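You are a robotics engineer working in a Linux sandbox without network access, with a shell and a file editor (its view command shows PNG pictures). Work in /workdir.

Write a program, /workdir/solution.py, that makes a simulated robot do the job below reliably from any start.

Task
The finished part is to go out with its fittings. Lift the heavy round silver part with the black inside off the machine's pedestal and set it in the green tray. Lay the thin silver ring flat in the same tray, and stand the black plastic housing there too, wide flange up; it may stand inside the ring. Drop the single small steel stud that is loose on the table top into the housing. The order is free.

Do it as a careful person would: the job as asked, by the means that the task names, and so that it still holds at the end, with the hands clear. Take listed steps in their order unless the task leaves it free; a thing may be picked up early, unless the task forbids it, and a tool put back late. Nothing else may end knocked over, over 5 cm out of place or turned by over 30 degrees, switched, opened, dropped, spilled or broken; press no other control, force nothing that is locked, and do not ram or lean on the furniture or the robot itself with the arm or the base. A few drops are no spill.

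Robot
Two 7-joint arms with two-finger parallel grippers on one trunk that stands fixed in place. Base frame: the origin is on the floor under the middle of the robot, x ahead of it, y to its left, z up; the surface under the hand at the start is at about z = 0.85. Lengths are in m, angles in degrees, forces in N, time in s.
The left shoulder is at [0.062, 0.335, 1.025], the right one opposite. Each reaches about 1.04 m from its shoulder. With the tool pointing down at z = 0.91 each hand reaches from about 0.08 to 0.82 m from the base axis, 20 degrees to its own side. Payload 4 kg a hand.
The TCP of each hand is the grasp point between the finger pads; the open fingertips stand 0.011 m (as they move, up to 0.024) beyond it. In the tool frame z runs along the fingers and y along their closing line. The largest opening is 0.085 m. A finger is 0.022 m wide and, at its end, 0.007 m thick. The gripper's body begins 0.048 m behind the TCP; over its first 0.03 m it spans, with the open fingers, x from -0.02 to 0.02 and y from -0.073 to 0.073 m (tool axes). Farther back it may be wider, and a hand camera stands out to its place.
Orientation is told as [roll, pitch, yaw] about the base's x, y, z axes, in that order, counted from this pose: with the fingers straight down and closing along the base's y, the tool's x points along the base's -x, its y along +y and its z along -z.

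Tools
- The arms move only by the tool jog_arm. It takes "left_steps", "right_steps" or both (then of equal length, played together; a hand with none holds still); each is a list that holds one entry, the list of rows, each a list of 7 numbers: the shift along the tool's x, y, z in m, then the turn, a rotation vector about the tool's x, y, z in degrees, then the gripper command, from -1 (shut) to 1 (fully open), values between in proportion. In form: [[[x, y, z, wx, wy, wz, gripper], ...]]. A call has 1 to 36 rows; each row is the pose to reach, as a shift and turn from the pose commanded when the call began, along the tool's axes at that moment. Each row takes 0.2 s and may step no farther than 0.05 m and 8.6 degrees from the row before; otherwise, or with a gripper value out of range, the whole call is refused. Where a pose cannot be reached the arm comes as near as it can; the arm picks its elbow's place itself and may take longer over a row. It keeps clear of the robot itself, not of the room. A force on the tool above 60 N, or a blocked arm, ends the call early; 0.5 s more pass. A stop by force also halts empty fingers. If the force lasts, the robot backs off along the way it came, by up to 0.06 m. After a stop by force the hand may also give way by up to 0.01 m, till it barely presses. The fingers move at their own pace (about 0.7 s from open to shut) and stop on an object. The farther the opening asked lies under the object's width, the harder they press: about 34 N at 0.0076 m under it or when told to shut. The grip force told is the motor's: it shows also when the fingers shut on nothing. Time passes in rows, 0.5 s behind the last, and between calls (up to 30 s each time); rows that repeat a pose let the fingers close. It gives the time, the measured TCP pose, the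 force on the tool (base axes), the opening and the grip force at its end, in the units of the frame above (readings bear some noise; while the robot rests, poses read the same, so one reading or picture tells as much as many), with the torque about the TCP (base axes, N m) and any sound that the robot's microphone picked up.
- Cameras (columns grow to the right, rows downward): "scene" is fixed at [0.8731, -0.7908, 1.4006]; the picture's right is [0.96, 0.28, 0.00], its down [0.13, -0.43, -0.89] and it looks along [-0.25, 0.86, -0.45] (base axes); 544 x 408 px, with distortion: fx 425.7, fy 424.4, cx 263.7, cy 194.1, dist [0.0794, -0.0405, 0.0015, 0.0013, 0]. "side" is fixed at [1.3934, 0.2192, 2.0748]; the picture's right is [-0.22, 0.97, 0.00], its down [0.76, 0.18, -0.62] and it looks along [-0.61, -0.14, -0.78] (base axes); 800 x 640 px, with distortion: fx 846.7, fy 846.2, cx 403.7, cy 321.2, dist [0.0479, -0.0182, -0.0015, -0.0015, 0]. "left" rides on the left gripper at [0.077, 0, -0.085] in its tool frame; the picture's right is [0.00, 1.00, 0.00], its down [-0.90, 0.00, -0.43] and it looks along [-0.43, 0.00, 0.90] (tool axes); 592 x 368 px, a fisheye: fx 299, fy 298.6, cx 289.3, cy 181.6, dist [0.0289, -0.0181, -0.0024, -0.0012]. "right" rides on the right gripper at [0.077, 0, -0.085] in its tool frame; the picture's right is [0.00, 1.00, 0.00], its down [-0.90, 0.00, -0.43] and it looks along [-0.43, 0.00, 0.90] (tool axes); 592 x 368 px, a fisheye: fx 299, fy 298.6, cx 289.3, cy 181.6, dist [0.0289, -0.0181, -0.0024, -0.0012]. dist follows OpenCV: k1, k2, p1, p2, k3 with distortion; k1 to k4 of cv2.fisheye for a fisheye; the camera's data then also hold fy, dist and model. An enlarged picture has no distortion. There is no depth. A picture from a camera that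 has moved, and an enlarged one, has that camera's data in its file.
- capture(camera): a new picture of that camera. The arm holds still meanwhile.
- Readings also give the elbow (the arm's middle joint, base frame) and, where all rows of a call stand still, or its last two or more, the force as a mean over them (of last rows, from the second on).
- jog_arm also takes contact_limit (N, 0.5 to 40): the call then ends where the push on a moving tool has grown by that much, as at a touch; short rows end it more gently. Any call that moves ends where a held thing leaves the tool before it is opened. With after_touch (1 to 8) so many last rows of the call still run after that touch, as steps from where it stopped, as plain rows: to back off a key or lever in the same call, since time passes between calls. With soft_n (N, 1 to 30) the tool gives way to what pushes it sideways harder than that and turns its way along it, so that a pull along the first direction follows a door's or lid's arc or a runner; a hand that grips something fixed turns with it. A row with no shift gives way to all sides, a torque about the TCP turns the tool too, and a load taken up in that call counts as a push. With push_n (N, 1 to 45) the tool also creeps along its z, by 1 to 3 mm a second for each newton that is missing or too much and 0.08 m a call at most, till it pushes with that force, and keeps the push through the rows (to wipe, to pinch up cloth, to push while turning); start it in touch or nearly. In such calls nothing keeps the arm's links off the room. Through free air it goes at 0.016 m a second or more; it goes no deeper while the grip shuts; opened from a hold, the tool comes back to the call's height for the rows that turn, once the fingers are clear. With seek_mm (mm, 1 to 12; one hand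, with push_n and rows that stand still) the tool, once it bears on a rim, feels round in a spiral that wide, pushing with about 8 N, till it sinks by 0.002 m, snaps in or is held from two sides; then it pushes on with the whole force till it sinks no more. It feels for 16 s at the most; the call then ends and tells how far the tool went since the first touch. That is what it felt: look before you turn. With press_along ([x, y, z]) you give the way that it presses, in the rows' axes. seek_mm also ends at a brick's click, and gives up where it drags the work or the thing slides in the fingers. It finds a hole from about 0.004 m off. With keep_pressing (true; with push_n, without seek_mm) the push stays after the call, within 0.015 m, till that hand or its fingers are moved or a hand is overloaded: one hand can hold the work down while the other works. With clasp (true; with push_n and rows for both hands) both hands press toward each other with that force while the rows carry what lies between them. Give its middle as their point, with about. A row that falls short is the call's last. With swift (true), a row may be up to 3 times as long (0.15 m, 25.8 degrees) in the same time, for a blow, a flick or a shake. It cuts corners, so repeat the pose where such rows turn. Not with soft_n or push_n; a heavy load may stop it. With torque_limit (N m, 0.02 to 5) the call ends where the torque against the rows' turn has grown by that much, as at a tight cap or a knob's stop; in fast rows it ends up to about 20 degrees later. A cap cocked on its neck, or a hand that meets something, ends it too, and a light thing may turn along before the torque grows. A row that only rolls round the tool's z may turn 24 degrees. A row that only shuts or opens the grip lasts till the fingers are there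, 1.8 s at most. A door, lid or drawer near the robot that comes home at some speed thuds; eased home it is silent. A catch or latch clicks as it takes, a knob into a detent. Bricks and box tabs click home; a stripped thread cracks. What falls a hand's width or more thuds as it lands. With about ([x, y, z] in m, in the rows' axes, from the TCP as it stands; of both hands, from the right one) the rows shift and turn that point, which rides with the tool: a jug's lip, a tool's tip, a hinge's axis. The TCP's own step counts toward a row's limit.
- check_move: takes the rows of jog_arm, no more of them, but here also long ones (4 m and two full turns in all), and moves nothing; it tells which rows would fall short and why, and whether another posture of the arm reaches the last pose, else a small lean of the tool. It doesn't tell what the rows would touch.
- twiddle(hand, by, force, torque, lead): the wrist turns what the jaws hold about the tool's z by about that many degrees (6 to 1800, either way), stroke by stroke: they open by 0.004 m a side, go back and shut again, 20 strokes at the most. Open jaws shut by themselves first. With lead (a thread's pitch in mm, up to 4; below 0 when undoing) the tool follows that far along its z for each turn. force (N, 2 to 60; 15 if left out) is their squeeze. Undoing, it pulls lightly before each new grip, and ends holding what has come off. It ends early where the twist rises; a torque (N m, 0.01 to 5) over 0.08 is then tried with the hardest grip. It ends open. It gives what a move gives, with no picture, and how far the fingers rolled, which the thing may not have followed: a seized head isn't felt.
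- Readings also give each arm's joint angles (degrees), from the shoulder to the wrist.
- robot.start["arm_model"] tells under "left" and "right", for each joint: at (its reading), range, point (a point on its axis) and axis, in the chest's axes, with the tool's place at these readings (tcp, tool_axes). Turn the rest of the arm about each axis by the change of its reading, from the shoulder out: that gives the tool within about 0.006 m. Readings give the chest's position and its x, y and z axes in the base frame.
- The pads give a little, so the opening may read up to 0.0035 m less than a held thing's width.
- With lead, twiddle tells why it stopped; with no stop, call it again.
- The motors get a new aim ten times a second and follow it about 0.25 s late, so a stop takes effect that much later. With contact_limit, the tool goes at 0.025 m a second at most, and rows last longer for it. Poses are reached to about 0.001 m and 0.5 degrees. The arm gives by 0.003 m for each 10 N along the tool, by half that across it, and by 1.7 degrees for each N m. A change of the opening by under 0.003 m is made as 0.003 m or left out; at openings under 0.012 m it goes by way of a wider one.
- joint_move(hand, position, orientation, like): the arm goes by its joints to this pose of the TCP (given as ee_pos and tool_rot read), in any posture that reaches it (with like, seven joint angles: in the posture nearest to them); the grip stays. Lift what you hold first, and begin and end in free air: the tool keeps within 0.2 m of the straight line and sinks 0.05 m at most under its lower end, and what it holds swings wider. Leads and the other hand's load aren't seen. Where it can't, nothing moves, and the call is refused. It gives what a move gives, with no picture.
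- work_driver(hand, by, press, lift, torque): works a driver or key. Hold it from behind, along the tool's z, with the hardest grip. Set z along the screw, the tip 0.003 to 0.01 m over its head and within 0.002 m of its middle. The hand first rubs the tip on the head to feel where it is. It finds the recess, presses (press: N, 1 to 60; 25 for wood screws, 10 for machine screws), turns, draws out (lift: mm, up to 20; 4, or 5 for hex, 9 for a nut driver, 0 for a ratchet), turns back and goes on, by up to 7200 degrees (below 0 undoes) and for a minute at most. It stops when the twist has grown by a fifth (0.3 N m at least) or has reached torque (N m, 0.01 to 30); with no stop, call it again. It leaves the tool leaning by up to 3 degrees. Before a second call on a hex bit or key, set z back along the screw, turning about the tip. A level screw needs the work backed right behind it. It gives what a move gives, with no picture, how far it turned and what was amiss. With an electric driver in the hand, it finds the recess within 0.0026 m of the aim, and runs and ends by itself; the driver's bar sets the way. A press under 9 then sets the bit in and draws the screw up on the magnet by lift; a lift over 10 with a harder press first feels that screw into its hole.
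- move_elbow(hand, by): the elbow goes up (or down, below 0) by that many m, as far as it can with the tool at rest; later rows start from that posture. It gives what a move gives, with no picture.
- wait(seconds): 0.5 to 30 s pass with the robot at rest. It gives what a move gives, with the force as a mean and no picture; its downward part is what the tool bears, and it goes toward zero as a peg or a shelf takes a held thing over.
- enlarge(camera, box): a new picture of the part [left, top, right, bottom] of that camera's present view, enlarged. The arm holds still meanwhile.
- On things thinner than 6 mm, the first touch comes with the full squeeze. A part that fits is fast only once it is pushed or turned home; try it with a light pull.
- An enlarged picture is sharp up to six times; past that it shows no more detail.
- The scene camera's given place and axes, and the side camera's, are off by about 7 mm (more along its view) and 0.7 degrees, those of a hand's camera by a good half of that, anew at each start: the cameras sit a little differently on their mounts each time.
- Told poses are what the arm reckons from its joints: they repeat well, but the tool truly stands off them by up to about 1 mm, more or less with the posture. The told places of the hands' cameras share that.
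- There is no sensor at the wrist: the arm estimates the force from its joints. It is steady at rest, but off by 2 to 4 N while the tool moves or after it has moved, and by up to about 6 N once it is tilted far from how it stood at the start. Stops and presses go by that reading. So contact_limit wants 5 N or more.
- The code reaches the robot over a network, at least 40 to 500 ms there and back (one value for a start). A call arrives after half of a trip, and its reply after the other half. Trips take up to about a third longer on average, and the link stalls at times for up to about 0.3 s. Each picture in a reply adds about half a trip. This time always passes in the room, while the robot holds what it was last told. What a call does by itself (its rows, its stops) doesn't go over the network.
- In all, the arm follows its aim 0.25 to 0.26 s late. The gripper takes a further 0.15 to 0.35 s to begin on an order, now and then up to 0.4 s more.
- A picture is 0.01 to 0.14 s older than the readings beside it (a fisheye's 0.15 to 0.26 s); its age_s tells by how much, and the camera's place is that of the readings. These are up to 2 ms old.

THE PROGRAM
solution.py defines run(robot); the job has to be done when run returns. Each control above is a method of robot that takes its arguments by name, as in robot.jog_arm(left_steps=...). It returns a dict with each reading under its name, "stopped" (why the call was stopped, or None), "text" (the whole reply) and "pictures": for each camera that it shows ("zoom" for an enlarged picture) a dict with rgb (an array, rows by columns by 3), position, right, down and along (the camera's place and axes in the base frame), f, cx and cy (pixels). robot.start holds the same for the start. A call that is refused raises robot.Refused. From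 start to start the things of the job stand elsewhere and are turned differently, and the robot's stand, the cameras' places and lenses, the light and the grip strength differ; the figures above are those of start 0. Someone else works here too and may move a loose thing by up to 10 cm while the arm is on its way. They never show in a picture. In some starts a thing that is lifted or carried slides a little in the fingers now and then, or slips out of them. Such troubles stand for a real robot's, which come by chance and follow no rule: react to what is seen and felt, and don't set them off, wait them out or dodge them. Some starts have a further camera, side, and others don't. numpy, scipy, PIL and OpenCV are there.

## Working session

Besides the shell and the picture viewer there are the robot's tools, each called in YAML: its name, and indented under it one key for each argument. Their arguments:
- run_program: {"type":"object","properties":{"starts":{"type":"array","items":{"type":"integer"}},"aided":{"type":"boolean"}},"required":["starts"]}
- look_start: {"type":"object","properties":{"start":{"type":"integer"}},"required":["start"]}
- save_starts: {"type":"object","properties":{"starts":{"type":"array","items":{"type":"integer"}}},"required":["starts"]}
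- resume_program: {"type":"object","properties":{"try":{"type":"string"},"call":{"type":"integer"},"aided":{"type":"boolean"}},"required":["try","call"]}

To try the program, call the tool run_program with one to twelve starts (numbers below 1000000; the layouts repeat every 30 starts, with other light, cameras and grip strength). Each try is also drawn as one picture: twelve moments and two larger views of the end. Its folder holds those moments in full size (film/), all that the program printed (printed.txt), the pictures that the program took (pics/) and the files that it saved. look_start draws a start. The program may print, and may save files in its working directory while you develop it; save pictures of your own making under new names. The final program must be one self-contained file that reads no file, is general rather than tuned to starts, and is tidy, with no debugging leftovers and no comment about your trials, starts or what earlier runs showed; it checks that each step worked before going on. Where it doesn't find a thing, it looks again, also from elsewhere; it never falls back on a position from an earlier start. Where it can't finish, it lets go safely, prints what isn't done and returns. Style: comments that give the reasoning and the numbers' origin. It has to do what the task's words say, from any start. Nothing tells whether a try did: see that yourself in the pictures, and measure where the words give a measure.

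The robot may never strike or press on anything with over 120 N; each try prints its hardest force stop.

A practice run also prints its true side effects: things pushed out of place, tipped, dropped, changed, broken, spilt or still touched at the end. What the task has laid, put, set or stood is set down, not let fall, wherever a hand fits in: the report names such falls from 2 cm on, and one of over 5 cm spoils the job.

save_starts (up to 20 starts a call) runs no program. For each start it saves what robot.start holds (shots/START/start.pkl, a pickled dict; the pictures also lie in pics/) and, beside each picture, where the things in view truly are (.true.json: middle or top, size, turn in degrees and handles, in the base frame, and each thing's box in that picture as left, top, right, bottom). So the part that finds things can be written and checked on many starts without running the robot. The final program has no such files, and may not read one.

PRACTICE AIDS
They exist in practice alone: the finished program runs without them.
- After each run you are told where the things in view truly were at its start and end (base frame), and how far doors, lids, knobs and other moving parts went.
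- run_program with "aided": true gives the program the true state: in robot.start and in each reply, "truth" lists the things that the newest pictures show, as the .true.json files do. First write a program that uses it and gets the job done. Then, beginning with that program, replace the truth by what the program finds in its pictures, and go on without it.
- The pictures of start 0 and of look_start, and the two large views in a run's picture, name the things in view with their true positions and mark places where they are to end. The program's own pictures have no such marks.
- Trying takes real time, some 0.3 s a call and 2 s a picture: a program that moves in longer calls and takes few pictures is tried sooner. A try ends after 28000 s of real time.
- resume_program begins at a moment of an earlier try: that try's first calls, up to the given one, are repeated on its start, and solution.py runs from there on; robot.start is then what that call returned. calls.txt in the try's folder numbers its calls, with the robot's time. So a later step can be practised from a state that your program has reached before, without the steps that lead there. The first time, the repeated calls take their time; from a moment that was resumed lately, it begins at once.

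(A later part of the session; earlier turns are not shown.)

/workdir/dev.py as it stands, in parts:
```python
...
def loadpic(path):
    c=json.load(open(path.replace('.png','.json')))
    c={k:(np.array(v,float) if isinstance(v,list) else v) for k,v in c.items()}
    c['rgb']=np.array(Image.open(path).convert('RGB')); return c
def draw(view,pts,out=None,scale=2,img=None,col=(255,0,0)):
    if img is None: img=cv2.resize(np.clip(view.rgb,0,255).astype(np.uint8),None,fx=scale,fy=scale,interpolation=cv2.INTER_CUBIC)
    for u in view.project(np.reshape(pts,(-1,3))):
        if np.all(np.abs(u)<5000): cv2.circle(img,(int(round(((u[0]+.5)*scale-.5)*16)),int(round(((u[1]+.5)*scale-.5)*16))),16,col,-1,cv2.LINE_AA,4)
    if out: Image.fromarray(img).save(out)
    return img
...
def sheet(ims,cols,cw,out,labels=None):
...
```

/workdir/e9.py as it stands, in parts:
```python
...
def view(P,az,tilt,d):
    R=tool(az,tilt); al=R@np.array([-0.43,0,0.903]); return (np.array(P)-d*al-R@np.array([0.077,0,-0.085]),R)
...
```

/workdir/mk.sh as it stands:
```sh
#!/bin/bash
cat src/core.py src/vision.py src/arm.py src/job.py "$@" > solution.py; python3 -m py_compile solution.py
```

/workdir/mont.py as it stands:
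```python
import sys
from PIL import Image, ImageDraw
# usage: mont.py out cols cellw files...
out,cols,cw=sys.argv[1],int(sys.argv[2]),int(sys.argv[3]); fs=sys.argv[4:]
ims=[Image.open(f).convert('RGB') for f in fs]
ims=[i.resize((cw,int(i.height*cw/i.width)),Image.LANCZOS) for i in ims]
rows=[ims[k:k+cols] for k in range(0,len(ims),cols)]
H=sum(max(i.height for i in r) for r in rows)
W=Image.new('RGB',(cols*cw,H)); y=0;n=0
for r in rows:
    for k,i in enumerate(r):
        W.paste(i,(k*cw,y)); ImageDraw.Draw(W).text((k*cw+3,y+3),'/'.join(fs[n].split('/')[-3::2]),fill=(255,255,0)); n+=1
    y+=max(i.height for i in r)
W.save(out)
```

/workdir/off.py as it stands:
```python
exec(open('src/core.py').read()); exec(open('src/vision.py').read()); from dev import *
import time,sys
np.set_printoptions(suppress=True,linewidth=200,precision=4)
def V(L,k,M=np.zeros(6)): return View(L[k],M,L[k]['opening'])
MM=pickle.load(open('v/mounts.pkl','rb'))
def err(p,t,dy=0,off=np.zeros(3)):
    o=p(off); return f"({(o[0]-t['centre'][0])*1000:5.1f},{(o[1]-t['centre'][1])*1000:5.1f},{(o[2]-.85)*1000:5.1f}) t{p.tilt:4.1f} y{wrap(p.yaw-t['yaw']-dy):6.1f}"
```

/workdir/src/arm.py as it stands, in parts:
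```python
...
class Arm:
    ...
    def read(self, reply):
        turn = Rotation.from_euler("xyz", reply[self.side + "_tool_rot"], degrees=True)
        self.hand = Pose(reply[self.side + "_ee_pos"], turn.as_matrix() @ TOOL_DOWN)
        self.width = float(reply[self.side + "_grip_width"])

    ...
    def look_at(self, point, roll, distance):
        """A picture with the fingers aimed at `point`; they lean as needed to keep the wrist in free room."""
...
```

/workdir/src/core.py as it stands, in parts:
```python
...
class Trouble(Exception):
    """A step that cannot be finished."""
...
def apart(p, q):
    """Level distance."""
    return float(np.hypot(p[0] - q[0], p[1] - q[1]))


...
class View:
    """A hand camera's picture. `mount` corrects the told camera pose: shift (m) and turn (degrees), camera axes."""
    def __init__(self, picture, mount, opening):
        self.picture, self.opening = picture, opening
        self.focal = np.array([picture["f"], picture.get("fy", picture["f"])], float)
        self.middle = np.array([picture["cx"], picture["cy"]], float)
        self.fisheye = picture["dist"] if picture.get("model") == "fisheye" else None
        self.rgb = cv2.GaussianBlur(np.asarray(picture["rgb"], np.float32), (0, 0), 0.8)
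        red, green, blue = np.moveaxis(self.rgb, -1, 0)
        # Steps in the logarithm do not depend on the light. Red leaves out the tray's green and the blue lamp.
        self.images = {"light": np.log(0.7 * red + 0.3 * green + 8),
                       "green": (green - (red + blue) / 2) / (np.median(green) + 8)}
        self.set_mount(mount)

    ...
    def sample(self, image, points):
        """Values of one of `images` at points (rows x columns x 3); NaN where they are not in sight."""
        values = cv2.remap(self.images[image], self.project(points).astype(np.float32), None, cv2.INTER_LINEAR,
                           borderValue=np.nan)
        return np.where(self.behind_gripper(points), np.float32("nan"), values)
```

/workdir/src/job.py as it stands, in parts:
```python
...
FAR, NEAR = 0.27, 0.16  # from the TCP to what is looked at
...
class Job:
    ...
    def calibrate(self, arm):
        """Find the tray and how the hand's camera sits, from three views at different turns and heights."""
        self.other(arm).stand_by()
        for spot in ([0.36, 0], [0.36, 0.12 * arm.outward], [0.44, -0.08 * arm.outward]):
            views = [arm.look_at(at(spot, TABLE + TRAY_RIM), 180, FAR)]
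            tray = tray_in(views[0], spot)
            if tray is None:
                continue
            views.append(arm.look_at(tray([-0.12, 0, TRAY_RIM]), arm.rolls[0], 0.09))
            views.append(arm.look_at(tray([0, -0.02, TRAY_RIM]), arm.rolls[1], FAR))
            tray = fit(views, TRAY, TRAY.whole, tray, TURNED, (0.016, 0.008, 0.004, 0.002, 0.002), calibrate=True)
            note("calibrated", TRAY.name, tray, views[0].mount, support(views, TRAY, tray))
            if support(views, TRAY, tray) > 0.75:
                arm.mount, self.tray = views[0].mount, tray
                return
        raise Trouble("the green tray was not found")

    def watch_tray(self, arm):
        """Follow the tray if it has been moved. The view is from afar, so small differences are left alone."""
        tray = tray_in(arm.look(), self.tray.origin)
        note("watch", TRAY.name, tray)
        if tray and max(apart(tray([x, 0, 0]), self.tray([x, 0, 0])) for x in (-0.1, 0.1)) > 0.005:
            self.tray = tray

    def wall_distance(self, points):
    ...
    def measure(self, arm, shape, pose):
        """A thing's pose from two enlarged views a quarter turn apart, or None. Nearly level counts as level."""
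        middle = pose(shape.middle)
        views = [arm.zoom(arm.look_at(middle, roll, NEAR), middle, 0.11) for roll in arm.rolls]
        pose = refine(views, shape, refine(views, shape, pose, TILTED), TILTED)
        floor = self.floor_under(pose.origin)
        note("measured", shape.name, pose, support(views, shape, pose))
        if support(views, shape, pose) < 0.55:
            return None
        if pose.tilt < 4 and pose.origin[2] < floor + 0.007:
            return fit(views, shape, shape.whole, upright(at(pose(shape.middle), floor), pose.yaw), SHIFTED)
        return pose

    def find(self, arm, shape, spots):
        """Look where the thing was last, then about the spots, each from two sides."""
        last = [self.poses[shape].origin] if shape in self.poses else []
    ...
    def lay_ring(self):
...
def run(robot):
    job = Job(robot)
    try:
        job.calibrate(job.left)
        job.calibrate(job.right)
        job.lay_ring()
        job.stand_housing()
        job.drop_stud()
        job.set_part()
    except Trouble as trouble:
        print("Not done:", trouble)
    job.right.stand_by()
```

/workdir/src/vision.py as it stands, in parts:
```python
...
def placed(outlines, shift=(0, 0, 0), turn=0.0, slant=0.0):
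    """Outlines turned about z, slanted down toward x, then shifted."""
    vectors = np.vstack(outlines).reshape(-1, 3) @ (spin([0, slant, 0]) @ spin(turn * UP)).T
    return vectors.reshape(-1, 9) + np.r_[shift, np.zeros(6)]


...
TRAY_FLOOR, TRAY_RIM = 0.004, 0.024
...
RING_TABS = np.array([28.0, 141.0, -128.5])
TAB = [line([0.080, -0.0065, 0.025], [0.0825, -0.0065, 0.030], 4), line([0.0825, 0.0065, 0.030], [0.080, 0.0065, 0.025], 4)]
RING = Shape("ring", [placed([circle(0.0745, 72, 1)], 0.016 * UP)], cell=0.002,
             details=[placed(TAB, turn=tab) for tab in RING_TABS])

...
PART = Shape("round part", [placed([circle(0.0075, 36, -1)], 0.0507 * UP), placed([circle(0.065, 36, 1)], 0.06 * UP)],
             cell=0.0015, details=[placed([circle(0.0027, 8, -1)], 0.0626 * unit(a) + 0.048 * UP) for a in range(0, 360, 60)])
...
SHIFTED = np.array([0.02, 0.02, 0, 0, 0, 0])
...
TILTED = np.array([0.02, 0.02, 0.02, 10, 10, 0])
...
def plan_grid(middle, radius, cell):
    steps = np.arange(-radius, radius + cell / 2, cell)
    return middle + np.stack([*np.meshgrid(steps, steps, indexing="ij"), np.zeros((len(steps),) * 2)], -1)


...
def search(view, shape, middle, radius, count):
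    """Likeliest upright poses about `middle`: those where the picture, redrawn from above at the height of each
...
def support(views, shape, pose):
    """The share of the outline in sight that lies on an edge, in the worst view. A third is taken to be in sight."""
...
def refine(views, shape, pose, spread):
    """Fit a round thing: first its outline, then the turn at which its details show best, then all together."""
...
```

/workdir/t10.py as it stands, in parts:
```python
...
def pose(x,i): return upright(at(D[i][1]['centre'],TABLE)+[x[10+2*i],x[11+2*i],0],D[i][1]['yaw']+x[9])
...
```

```bash
cd /workdir && ls runs/017_start4/pics | grep png | tr '\n' ' '; cat > t16.py <<'EOF'
exec(open("off.py").read())
P='runs/017_start4/pics/'
M=np.array([0.0004,-0.001,0.0055,0.42,-0.01,0.52])
ims=[];lab=[]
import os
def near(n):
    k=int(n)-1
    return P+f'{k:03d}_right.png'
for n,c,z,op,sp in (('029',(0.93,-0.135),0.962,0.085,SHIFTED),('033',(0.93,-0.135),0.962,0.069,SHIFTED),('040',(0.93,-0.135),0.962,0.069,SHIFTED),('044',(0.93,-0.135),0.962,0.061,SHIFTED),
   ('072',(0.752,-0.152),0.987,0.061,TILTED),('086',(0.627,-0.223),0.85,0.072,TILTED),('091',(0.627,-0.223),0.85,0.072,TILTED),('096',(0.627,-0.223),0.85,0.072,TILTED),('115',(0.628,-0.221),0.887,0.0627,TILTED)):
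    for f in ([near(n)] if os.path.exists(near(n)) else [])+[P+n+'_zoom.png']:
        v=View(loadpic(f),M,op); t=time.time()
        cs=[refine([v],PART,p,sp) for p in search(v,PART,np.array([*c,z]),0.06,3)]
        su=[support([v],PART,p) for p in cs]; p=cs[int(np.argmax(su))]
        print(f[-13:],np.round(su,2),((p.origin-[*c,z])*1000).round(1),f"t{p.tilt:.1f} y{p.yaw%60:.1f}",round(time.time()-t,1))
        if 'zoom' in f: ims.append(draw(v,p(PART.whole[:,:3]),scale=1)); lab.append(n)
sheet(ims,3,560,'v/m.png',lab)
EOF
python3 t16.py
```

```text
000_left.png 000_right.png 000_scene.png 000_side.png 005_right.png 009_right.png 013_right.png 016_right.png 018_zoom.png 021_right.png 022_zoom.png 028_right.png 029_zoom.png 032_right.png 033_zoom.png 039_right.png 040_zoom.png 043_right.png 044_zoom.png 050_right.png 053_right.png 055_right.png 057_right.png 060_right.png 062_right.png 064_right.png 067_right.png 069_right.png 071_right.png 072_zoom.png 082_right.png 085_right.png 086_zoom.png 090_right.png 091_zoom.png 095_right.png 096_zoom.png 097_right.png 101_right.png 102_zoom.png 110_right.png 112_right.png 114_right.png 115_zoom.png 120_right.png 121_right.png 126_right.png 127_zoom.png 134_right.png 136_right.png 138_right.png 139_zoom.png 144_right.png 145_right.png 149_right.png 150_zoom.png 158_right.png 160_right.png 162_right.png 163_zoom.png 168_right.png 169_right.png 173_right.png 174_zoom.png 181_right.png 183_right.png 185_right.png 186_zoom.png 191_right.png 028_right.png [0.53 0.38 0.25] [-1.2 -1.9  0. ] t0.0 y12.0 0.4
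/029_zoom.png [0.64 0.35 0.28] [-2.3 -2.7  0. ] t0.0 y12.3 0.3
032_right.png [0.71 0.32 0.23] [-1. -2.  0.] t0.0 y12.1 0.4
/033_zoom.png [0.76 0.32 0.26] [-1.9 -2.6  0. ] t0.0 y12.2 0.3
039_right.png [0.82 0.36 0.33] [-1.3 -2.1  0. ] t0.0 y12.3 0.3
/040_zoom.png [0.81 0.28 0.25] [-1.9 -2.6  0. ] t0.0 y12.2 0.3
043_right.png [0.85 0.34 0.27] [-1.4 -2.5  0. ] t0.0 y12.0 0.3
/044_zoom.png [0.86 0.34 0.24] [-1.7 -2.8  0. ] t0.0 y12.2 0.3
071_right.png [0.83 0.46 0.4 ] [-0.2 -3.5  8.6] t4.5 y13.1 0.4
/072_zoom.png [0.81 0.45 0.24] [-0.1 -3.8  8.4] t4.8 y13.1 0.3
085_right.png [0.83 0.32 0.41] [-3.4  0.2 12.9] t6.6 y13.0 0.4
/086_zoom.png [0.87 0.4  0.31] [-4.7  0.8 13.1] t7.7 y13.0 0.3
090_right.png [0.7  0.34 0.26] [-2.9  1.6 11.6] t6.8 y12.6 0.4
/091_zoom.png [0.71 0.38 0.36] [-3.7  1.5 12.4] t6.9 y12.5 0.3
095_right.png [0.62 0.33 0.34] [-4.8 -0.5 11.5] t5.4 y12.4 0.4
/096_zoom.png [0.47 0.31 0.32] [  8.6 -11.2  -0.2] t5.8 y4.7 0.4
114_right.png [0.43 0.71 0.38] [-0.6 -1.4  7.4] t4.5 y39.9 0.4
/115_zoom.png [0.46 0.79 0.46] [-2.  -8.6  6.1] t3.6 y10.3 0.3
```

View /workdir/v/m.png

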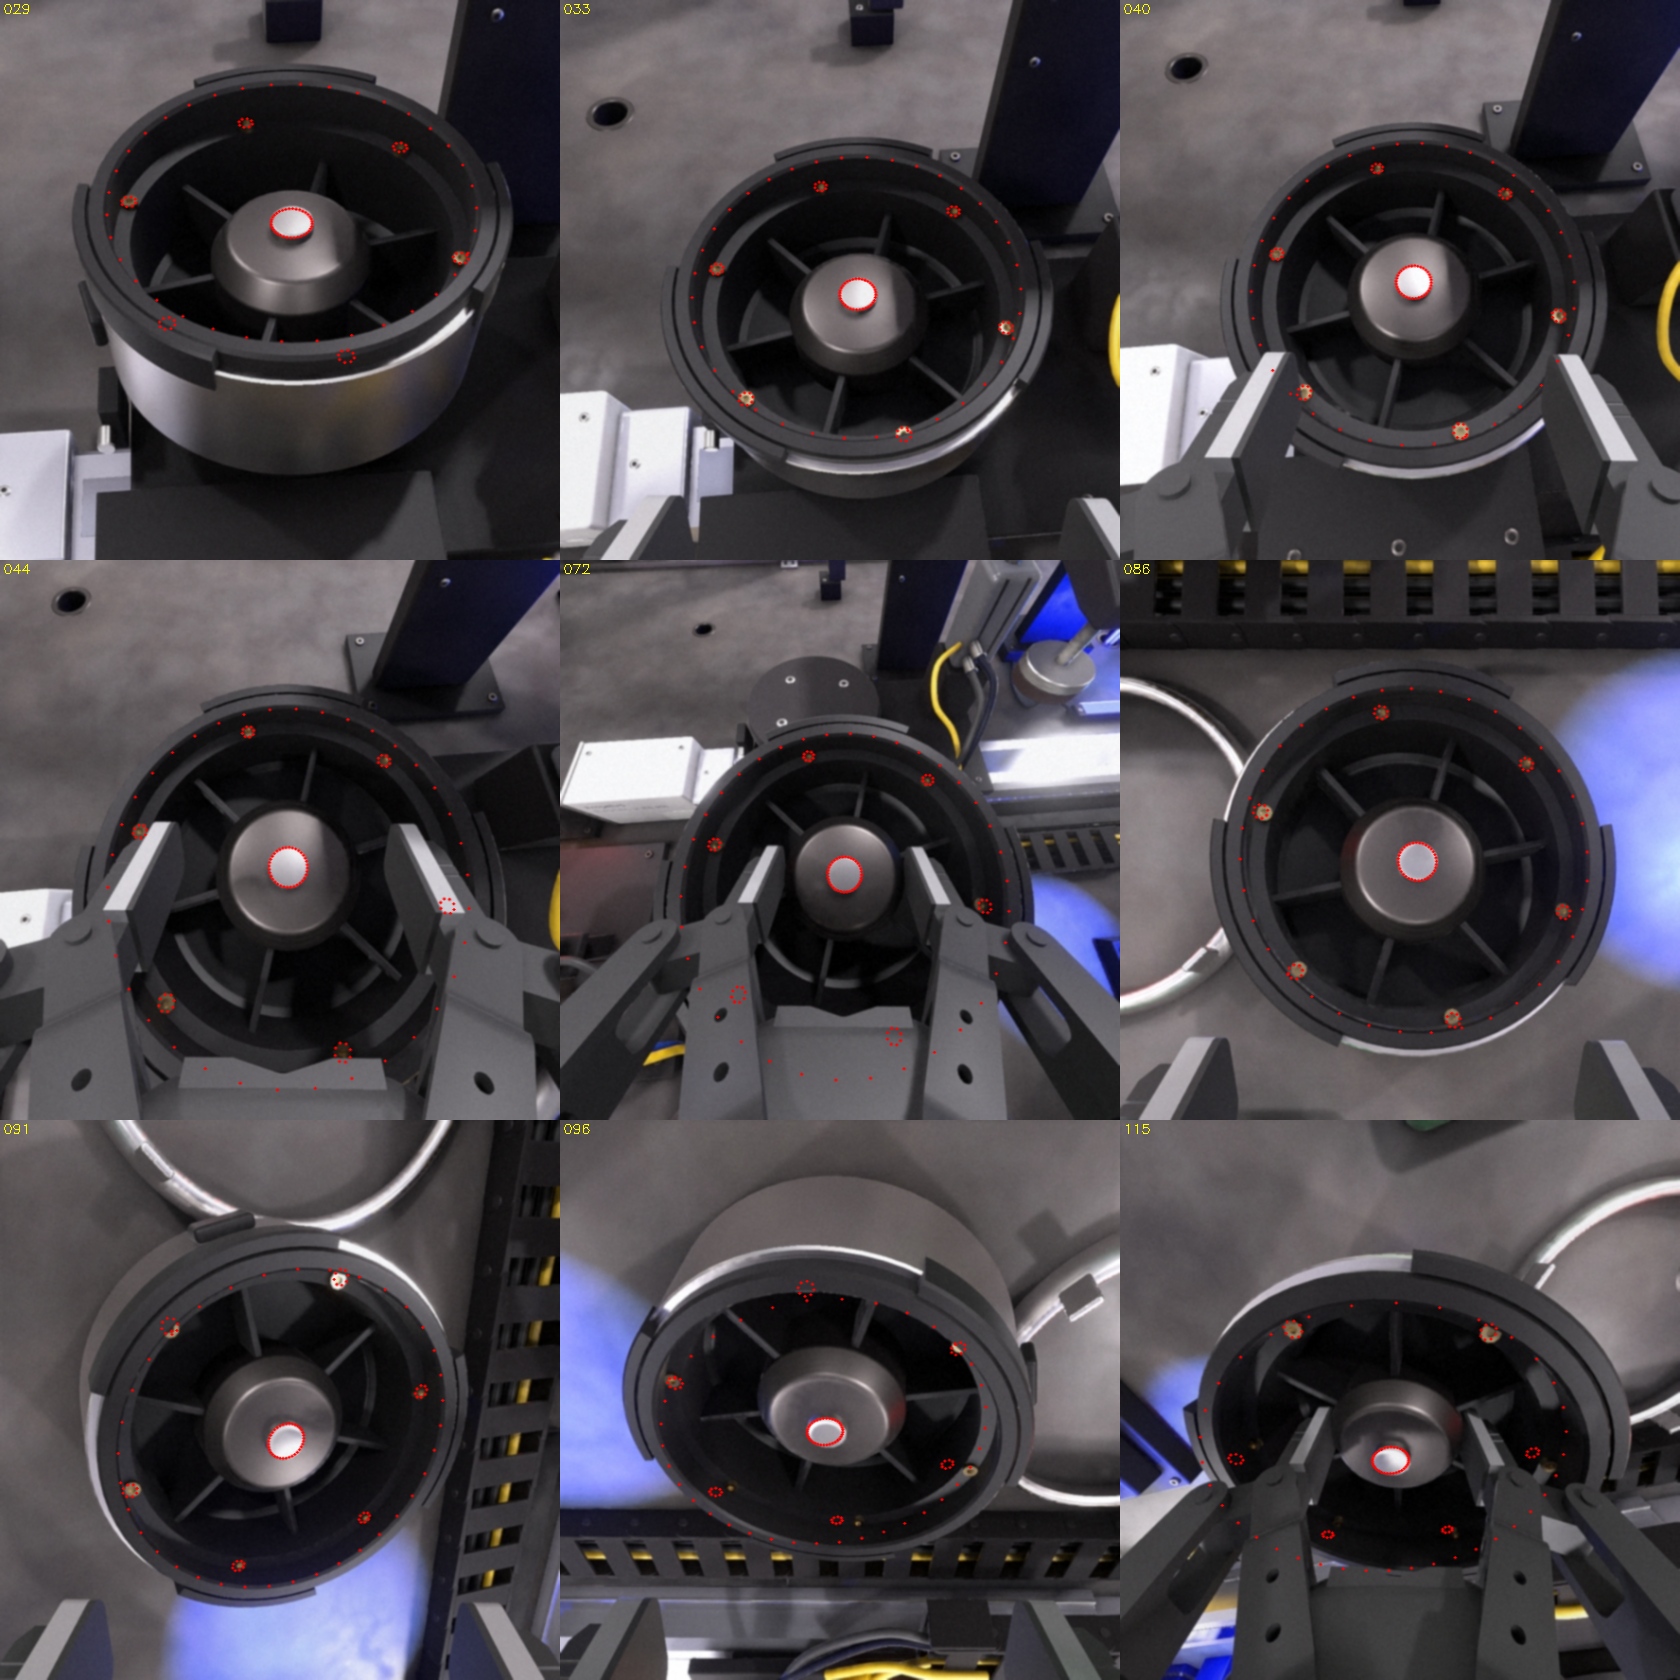

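```bash
cd /workdir && python3 - <<'EOF'
import re
p='src/core.py'; s=open(p).read()
s=s.replace('''                       "green": (green - (red + blue) / 2) / (np.median(green) + 8)}''','''                       "green": (green - (red + blue) / 2) / (np.median(green) + 8),
                       "yellow": (np.minimum(red, green) - blue) / (np.maximum(red, green) + 30)}''')
open(p,'w').write(s)
p='src/vision.py'; s=open(p).read()
s=s.replace('''details=[placed(TAB, turn=tab) for tab in RING_TABS])''','''details=[placed(TAB, turn=tab) for tab in RING_TABS], slack=0.002)''')
open(p,'w').write(s)
p='src/job.py'; s=open(p).read()
s=s.replace('''            views.append(arm.look_at(tray([-0.12, 0, TRAY_RIM]), arm.rolls[0], 0.09))
            views.append(arm.look_at(tray([0, -0.02, TRAY_RIM]), arm.rolls[1], FAR))
''','''            views.append(arm.look_at(tray([-0.11 * arm.outward, -0.04, TRAY_RIM]), 180, 0.13))
            views.append(arm.look_at(tray([0.13 * arm.outward, 0, TRAY_RIM]), arm.rolls[0], 0.09))
            views.append(arm.look_at(tray([0, 0.03, TRAY_RIM]), arm.rolls[1], FAR))
''')
s=s.replace('''        if tray and max(apart(tray([x, 0, 0]), self.tray([x, 0, 0])) for x in (-0.1, 0.1)) > 0.005:
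            self.tray = tray
''','''        if tray and max(apart(tray([x, 0, 0]), self.tray([x, 0, 0])) for x in (-0.1, 0.1)) > 0.009:
            self.tray = tray
''')
s=s.replace('''        if support(views, shape, pose) < 0.55:
            return None
''','''        if support(views, shape, pose) < 0.55:
            return None
        if shape is RING:
            inside = plan_grid(pose(RING.middle), 0.068, 0.001)
            yellow = np.min([view.sample("yellow", inside) for view in views], 0) > 0.25
            if np.any(yellow & (np.linalg.norm(inside - pose(RING.middle), axis=-1) < 0.068)):
                raise Trouble("the ring lies round hoses that go into the table, and cannot be taken without undoing them")
''')
s=s.replace('''        job.lay_ring()
''','''        try:
            job.lay_ring()
        except Trouble as trouble:
            print("Not done:", trouble)
''')
open(p,'w').write(s)
EOF
./mk.sh debug.py
```

```text
(no output)
```

run_program:
  starts: [0]
  aided: true

```text
start 0: the program ran to its end; ended at 422 s after 276 calls; force stops 0; side effects: none; picture: runs/025_start0/film.png
truly, at the start (base frame, m): round part middle [0.93, -0.135, 0.992], turned -90.0 degrees; outfeed tray top [0.415, 0.0, 0.854], turned -90.0 degrees; bezel ring middle [0.635, -0.253, 0.865], turned 176.0 degrees; plastic housing middle [0.488, 0.345, 0.9], turned -15.0 degrees; spare stud middle [0.395, -0.335, 0.86], turned -17.0 degrees; outfeed tray middle [0.415, 0.0, 0.862], turned -90.0 degrees
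truly, at the end (base frame, m): round part middle [0.93, -0.135, 0.992], turned -90.0 degrees; outfeed tray top [0.415, 0.0, 0.854], turned -90.0 degrees; bezel ring middle [0.419, 0.083, 0.869], turned -79.0 degrees; plastic housing middle [0.439, 0.061, 0.904], turned -105.0 degrees; spare stud middle [0.395, -0.335, 0.86], turned -17.0 degrees; outfeed tray middle [0.415, 0.0, 0.862], turned -90.0 degrees; third chain link middle [0.774, -0.009, 0.923], turned to 44.4 degrees (shut -4.0, open 46.0); second chain link middle [0.774, -0.035, 0.933], turned to -1.7 degrees (shut -4.0, open 46.0); fourth chain link middle [0.774, 0.001, 0.897], turned to 45.6 degrees (shut -4.0, open 46.0); first chain link middle [0.774, -0.065, 0.933], turned to 1.5 degrees (shut -4.0, open 46.0); fifth chain link middle [0.774, -0.009, 0.872], turned to 45.6 degrees (shut -4.0, open 46.0); sixth chain link middle [0.774, -0.035, 0.861], turned to 44.5 degrees (shut -4.0, open 46.0); seventh chain link middle [0.774, -0.065, 0.861], turned to -0.0 degrees (shut -4.0, open 46.0); eighth chain link middle [0.774, -0.095, 0.861], turned to 0.0 degrees (shut -4.0, open 46.0); ninth chain link middle [0.774, -0.125, 0.861], turned to 0.0 degrees (shut -4.0, open 46.0); tenth chain link middle [0.774, -0.155, 0.861], turned to 0.0 degrees (shut -4.0, open 46.0)
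truly, parts that move: first chain link turns from -4 (shut) to 46 (open) degrees: 1.5 at the start, 1.5 to 1.5 on the way, 1.5 at the end; second chain link turns from -4 (shut) to 46 (open) degrees: -1.7 at the start, -1.7 to -1.7 on the way, -1.7 at the end; third chain link turns from -4 (shut) to 46 (open) degrees: 44.4 at the start, 44.4 to 44.4 on the way, 44.4 at the end; eighth chain link turns from -4 (shut) to 46 (open) degrees: 0 at the start, 0 to 0 on the way, 0 at the end; ninth chain link turns from -4 (shut) to 46 (open) degrees: 0 at the start, 0 to 0 on the way, 0 at the end; fourth chain link turns from -4 (shut) to 46 (open) degrees: 45.6 at the start, 45.6 to 45.6 on the way, 45.6 at the end; seventh chain link turns from -4 (shut) to 46 (open) degrees: -0 at the start, -0 to -0 on the way, -0 at the end; tenth chain link turns from -4 (shut) to 46 (open) degrees: 0 at the start, 0 to 0 on the way, 0 at the end
0.904] t0 y-24.0
 327.3   #218 l [0.4757 0.094  0.9038] [16.6, -4.8, 86.9] w0.0415 g34.3 F[-0.3, -0.8, 0.0]   
 328.9   #219 l [0.4599 0.0986 0.9611] [-0.1, 0.3, 86.7] w0.042 g33.1 F[0.1, -1.9, -1.5]   
 330.8   #220 l [0.4629 0.0656 0.9611] [0.2, 0.1, 65.2] w0.042 g32.9 F[-0.6, 0.5, -1.2]   
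 331.8 watch green tray: None | true [0.415,0.000,0.862] t0 y-90.0
 335.2   #223 l [0.4633 0.066  0.9222] [0.5, 0.0, 65.3] w0.0428 g32.2 F[-0.3, -1.0, 0.2] stopped in row 11 (left hand): the force on the tool changed by as much as was asked; the   
 344.8 sighting housing: [0.3897 0.0755 0.8646] t29.1 y-130.0 [0.82 0.36 0.35] | true [0.419,0.085,0.904] t0 y-43.0
 353.9 measured housing: [0.3891 0.0689 0.8628] t29.3 y-129.9 0.7679 | true [0.419,0.085,0.904] t0 y-43.0
 355.4 watch green tray: [0.4158 0.0011 0.85  ] t0.0 y89.6 | true [0.415,0.000,0.862] t0 y-90.0
 362.9 unmoved housing: [0.3905 0.0707 0.8628] t29.3 y-129.9 0.93 0.0023 | true [0.419,0.085,0.904] t0 y-43.0
 369.4   #244 l [0.3844 0.115  0.9315] [14.7, 25.1, 49.7] w0.0496 g33.3 F[-1.5, 0.9, 2.4]   
 371.8   #245 l [0.3477 0.1027 0.9585] [-0.5, -0.2, 50.0] w0.0496 g33.4 F[2.3, 0.0, -3.1]   
 373.0   #246 l [0.3743 0.1221 0.9584] [-0.4, -0.2, 49.9] w0.0496 g33.5 F[-1.1, -1.0, -1.6]   
 374.0 watch green tray: None | true [0.415,0.000,0.862] t0 y-90.0
 376.9   #249 l [0.3747 0.1221 0.9278] [-0.5, -0.2, 49.9] w0.0496 g32.9 F[0.3, -0.7, -0.4] stopped in row 10 (left hand): the force on the tool changed by as much as was asked; the   
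 385.9 sighting housing: [0.4118 0.1045 0.8508] t11.6 y-94.0 [0.82 0.33 0.33] | true [0.420,0.112,0.905] t2 y-1.0
 394.9 measured housing: [0.3958 0.0965 0.8643] t27.6 y177.6 0.8214 | true [0.420,0.112,0.905] t2 y-1.0
 396.4 watch green tray: [ 0.4155 -0.0039  0.85  ] t0.0 y89.7 | true [0.415,0.000,0.862] t0 y-90.0
 399.7 unmoved housing: [0.3963 0.0963 0.8643] t27.6 y177.6 0.72 0.0005 | true [0.420,0.112,0.905] t2 y-1.0
 405.9   #269 l [0.4204 0.1599 0.9139] [13.6, -24.5, 177.1] w0.0396 g27.3 F[0.5, -1.5, 4.7]   
 408.1   #270 l [0.3975 0.1488 0.961 ] [0.1, 0.0, 177.8] w0.04 g24.1 F[0.6, 0.0, -2.2]   
 414.5   #271 l [0.4625 0.0655 0.9613] [0.0, 0.1, 65.2] w0.04 g24.5 F[0.6, 1.1, -2.7]   
 415.6 watch green tray: None | true [0.415,0.000,0.862] t0 y-90.0
 418.5   #274 l [0.4632 0.0654 0.9325] [0.0, 0.1, 65.2] w0.0396 g23.7 F[0.3, -1.2, -2.5] stopped in row 10 (left hand): the force on the tool changed by as much as was asked; the   
Not done: the housing does not stand in the tray
```

```bash
cd /workdir && head -42 runs/025_start0/printed.txt | cut -c1-190; ls runs/025_start0/pics | grep zoom.png | tr '\n' ' '
```

```text
  19.0 calibrated green tray: [0.4149 0.0006 0.85  ] t0.0 y90.3 [ 0.001   0.0011 -0.0055 -0.3039  0.2006  0.6427] 0.9759 | true [0.415,0.000,0.862] t0 y-90.0
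  42.3 calibrated green tray: [0.4151 0.0011 0.85  ] t0.0 y89.9 [-0.0001  0.0034  0.0023 -0.04    0.0955  0.1995] 0.9865 | true [0.415,0.000,0.862] t0 y-90.0
  45.7 sighting ring: [ 0.634  -0.2503  0.8529] t2.5 y175.7 [0.93 0.32 0.46] | true [0.635,-0.253,0.865] t0 y176.0
  54.9 measured ring: [ 0.6337 -0.2515  0.8492] t1.0 y176.1 0.8854 | true [0.635,-0.253,0.865] t0 y176.0
  56.4 watch green tray: [0.416  0.0061 0.85  ] t0.0 y90.2 | true [0.415,0.000,0.862] t0 y-90.0
  63.8 unmoved ring: [ 0.6353 -0.2511  0.85  ] t0.0 y176.1 0.07 0.0018 | true [0.649,-0.181,0.865] t0 y176.0
  71.0 sighting ring: [ 0.6477 -0.1805  0.8517] t2.1 y175.5 [1.   0.21 0.56] | true [0.649,-0.181,0.865] t0 y176.0
  80.0 measured ring: [ 0.6466 -0.1793  0.8501] t1.0 y176.0 0.8854 | true [0.649,-0.181,0.865] t0 y176.0
  81.5 watch green tray: [0.4159 0.0061 0.85  ] t0.0 y90.3 | true [0.415,0.000,0.862] t0 y-90.0
  89.2 unmoved ring: [ 0.6462 -0.179   0.85  ] t0.0 y176.0 0.89 0.0005 | true [0.649,-0.181,0.865] t0 y176.0
  92.0   #63 r [ 0.5715 -0.1808  0.8774] [-10.9, -0.2, -89.1] w0.0248 g0.0 F[0.1, -0.1, 1.6] stopped in row 9 (right hand): the force on the tool changed by as much as was asked; the   
  93.8   #64 r [ 0.5713 -0.1806  0.8773] [-11.4, -0.1, -89.0] w0.0079 g33.8 F[1.1, 1.1, 0.7]   
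  94.9   #65 r [ 0.5722 -0.1809  0.9137] [-11.4, 0.0, -89.1] w0.0079 g33.7 F[1.3, -0.2, -5.7]   
 102.7   #66 r [ 0.3901 -0.0303  0.9133] [-11.0, 0.1, -20.1] w0.0079 g33.8 F[-0.5, -0.2, -4.9]   
 103.9   #67 r [0.3891 0.0133 0.9139] [-11.0, 0.1, -20.0] w0.0079 g33.8 F[1.2, 1.9, -4.6]   
 104.9 watch green tray: None | true [0.415,0.000,0.862] t0 y-90.0
 107.4   #70 r [0.3891 0.0132 0.8814] [-11.0, 0.2, -20.1] w0.0079 g33.8 F[0.0, 2.3, -3.4]   
 117.7 sighting ring: [0.4196 0.0844 0.857 ] t1.7 y-116.1 [0.99 0.31 0.16] | true [0.418,0.084,0.869] t0 y-116.0
 126.6 measured ring: [0.4187 0.0845 0.8546] t1.2 y-116.2 0.9167 | true [0.418,0.084,0.869] t0 y-116.0
 128.2 watch green tray: None | true [0.415,0.000,0.862] t0 y-90.0
 134.4 unmoved ring: [0.4159 0.0844 0.854 ] t0.0 y-116.2 0.84 0.0027 | true [0.418,0.084,0.869] t0 y-116.0
 138.8   #91 r [0.3545 0.0464 0.8824] [-11.4, 0.4, -58.8] w0.0067 g34.0 F[-0.1, 0.4, -0.9]   
 139.9   #92 r [0.3552 0.0457 0.914 ] [-11.5, 0.2, -59.0] w0.0067 g33.5 F[0.9, -1.1, -6.5]   
 142.9   #93 r [0.3902 0.0137 0.9136] [-10.8, 0.3, -20.2] w0.0067 g34.3 F[-0.5, 1.5, -5.1]   
 143.9 watch green tray: None | true [0.415,0.000,0.862] t0 y-90.0
 146.3   #96 r [0.3899 0.0128 0.8825] [-11.0, 0.3, -20.2] w0.0067 g34.0 F[-0.1, 1.7, -2.8]   
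 156.8 sighting ring: [0.421  0.0833 0.8572] t1.6 y-79.7 [0.97 0.22 0.2 ] | true [0.419,0.083,0.869] t0 y-79.0
 166.0 measured ring: [0.4201 0.0833 0.8548] t1.3 y-79.7 0.9583 | true [0.419,0.083,0.869] t0 y-79.0
 167.5 watch green tray: None | true [0.415,0.000,0.862] t0 y-90.0
 181.9 sighting housing: [0.499 0.342 0.848] t4.8 y31.5 [0.89 0.32 0.3 ] | true [0.488,0.345,0.900] t0 y-15.0
 191.2 measured housing: [0.492  0.3408 0.8503] t1.9 y32.2 0.8839 | true [0.488,0.345,0.900] t0 y-15.0
 192.9 watch green tray: [0.4155 0.0011 0.85  ] t0.0 y89.6 | true [0.415,0.000,0.862] t0 y-90.0
 200.3 unmoved housing: [0.4946 0.3445 0.85  ] t0.0 y32.2 0.87 0.0023 | true [0.488,0.345,0.900] t0 y-15.0
 207.0   #134 l [0.5206 0.2984 0.9159] [0.6, 0.1, 32.6] w0.0415 g32.1 F[-0.4, -1.1, 3.5]   
 208.6   #135 l [0.5209 0.2987 0.9602] [0.1, 0.1, 32.2] w0.0396 g33.0 F[1.4, -0.7, -1.7]   
 213.5   #136 l [0.4415 0.0424 0.961 ] [-0.2, 0.1, 29.9] w0.0396 g33.1 F[0.3, 1.4, -2.4]   
 214.7 watch green tray: None | true [0.415,0.000,0.862] t0 y-90.0
 217.8   #139 l [0.4415 0.0423 0.9256] [0.3, 0.0, 29.9] w0.0396 g32.9 F[-0.3, -0.8, 0.7] stopped in row 11 (left hand): the force on the tool changed by as much as was asked; the   
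 227.4 sighting housing: [0.4046 0.0787 0.855 ] t14.9 y-134.0 [0.77 0.4  0.38] | true [0.416,0.091,0.904] t0 y-20.0
 236.4 measured housing: [0.3973 0.0758 0.8643] t23.2 y30.8 0.5357 | true [0.416,0.091,0.904] t0 y-20.0
 241.0 sighting housing: [0.4241 0.0798 0.8497] t7.3 y-0.2 [0.8  0.39 0.34] | true [0.416,0.091,0.904] t0 y-20.0
 248.1 measured housing: [0.3921 0.0739 0.8651] t26.9 y31.4 0.4196 | true [0.416,0.091,0.904] t0 y-20.0
042_zoom.png 047_zoom.png 064_zoom.png 069_zoom.png 099_zoom.png 103_zoom.png 128_zoom.png 133_zoom.png 147_zoom.png 151_zoom.png 176_zoom.png 181_zoom.png 188_zoom.png 193_zoom.png 200_zoom.png 204_zoom.png 229_zoom.png 233_zoom.png 241_zoom.png 245_zoom.png 268_zoom.png 272_zoom.png 296_zoom.png 300_zoom.png 
```

```bash
cd /workdir && P=runs/025_start0/pics; ls $P | grep png | tr '\n' ' ' | cut -c300-1500; python3 mont.py v/m.png 3 600 $P/147_zoom.png $P/176_zoom.png $P/181_zoom.png $P/172_left.png $P/093_left.png $P/166_right.png
```

```text
68_right.png 069_zoom.png 071_left.png 076_right.png 085_left.png 094_right.png 098_right.png 099_zoom.png 102_right.png 103_zoom.png 105_left.png 109_right.png 116_left.png 124_right.png 127_right.png 128_zoom.png 132_right.png 133_zoom.png 135_left.png 142_left.png 146_left.png 147_zoom.png 150_left.png 151_zoom.png 153_right.png 158_left.png 165_right.png 172_left.png 175_left.png 176_zoom.png 180_left.png 181_zoom.png 184_left.png 187_left.png 188_zoom.png 192_left.png 193_zoom.png 196_left.png 199_left.png 200_zoom.png 203_left.png 204_zoom.png 207_right.png 211_left.png 218_right.png 225_left.png 228_left.png 229_zoom.png 232_left.png 233_zoom.png 236_left.png 240_left.png 241_zoom.png 244_left.png 245_zoom.png 247_right.png 250_left.png 257_right.png 264_left.png 267_left.png 268_zoom.png 271_left.png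 272_zoom.png 274_right.png 278_left.png 285_right.png 292_left.png 295_left.png 296_zoom.png 299_left.png 300_zoom.png 302_right.png 305_left.png 312_right.png Traceback (most recent call last):
  File "/workdir/mont.py", line 5, in <module>
    ims=[Image.open(f).convert('RGB') for f in fs]
         ~~~~~~~~~~^^^
    fp = builtins.open(filename, "rb")
FileNotFoundError: [Errno 2] No such file or directory: 'runs/025_start0/pics/093_left.png'
```

```bash
cd /workdir && P=runs/025_start0/pics; python3 mont.py v/m.png 3 600 $P/147_zoom.png $P/176_zoom.png $P/181_zoom.png $P/071_left.png $P/085_left.png $P/105_left.png $P/153_right.png $P/165_right.png $P/158_left.png
```

```text
(no output)
```

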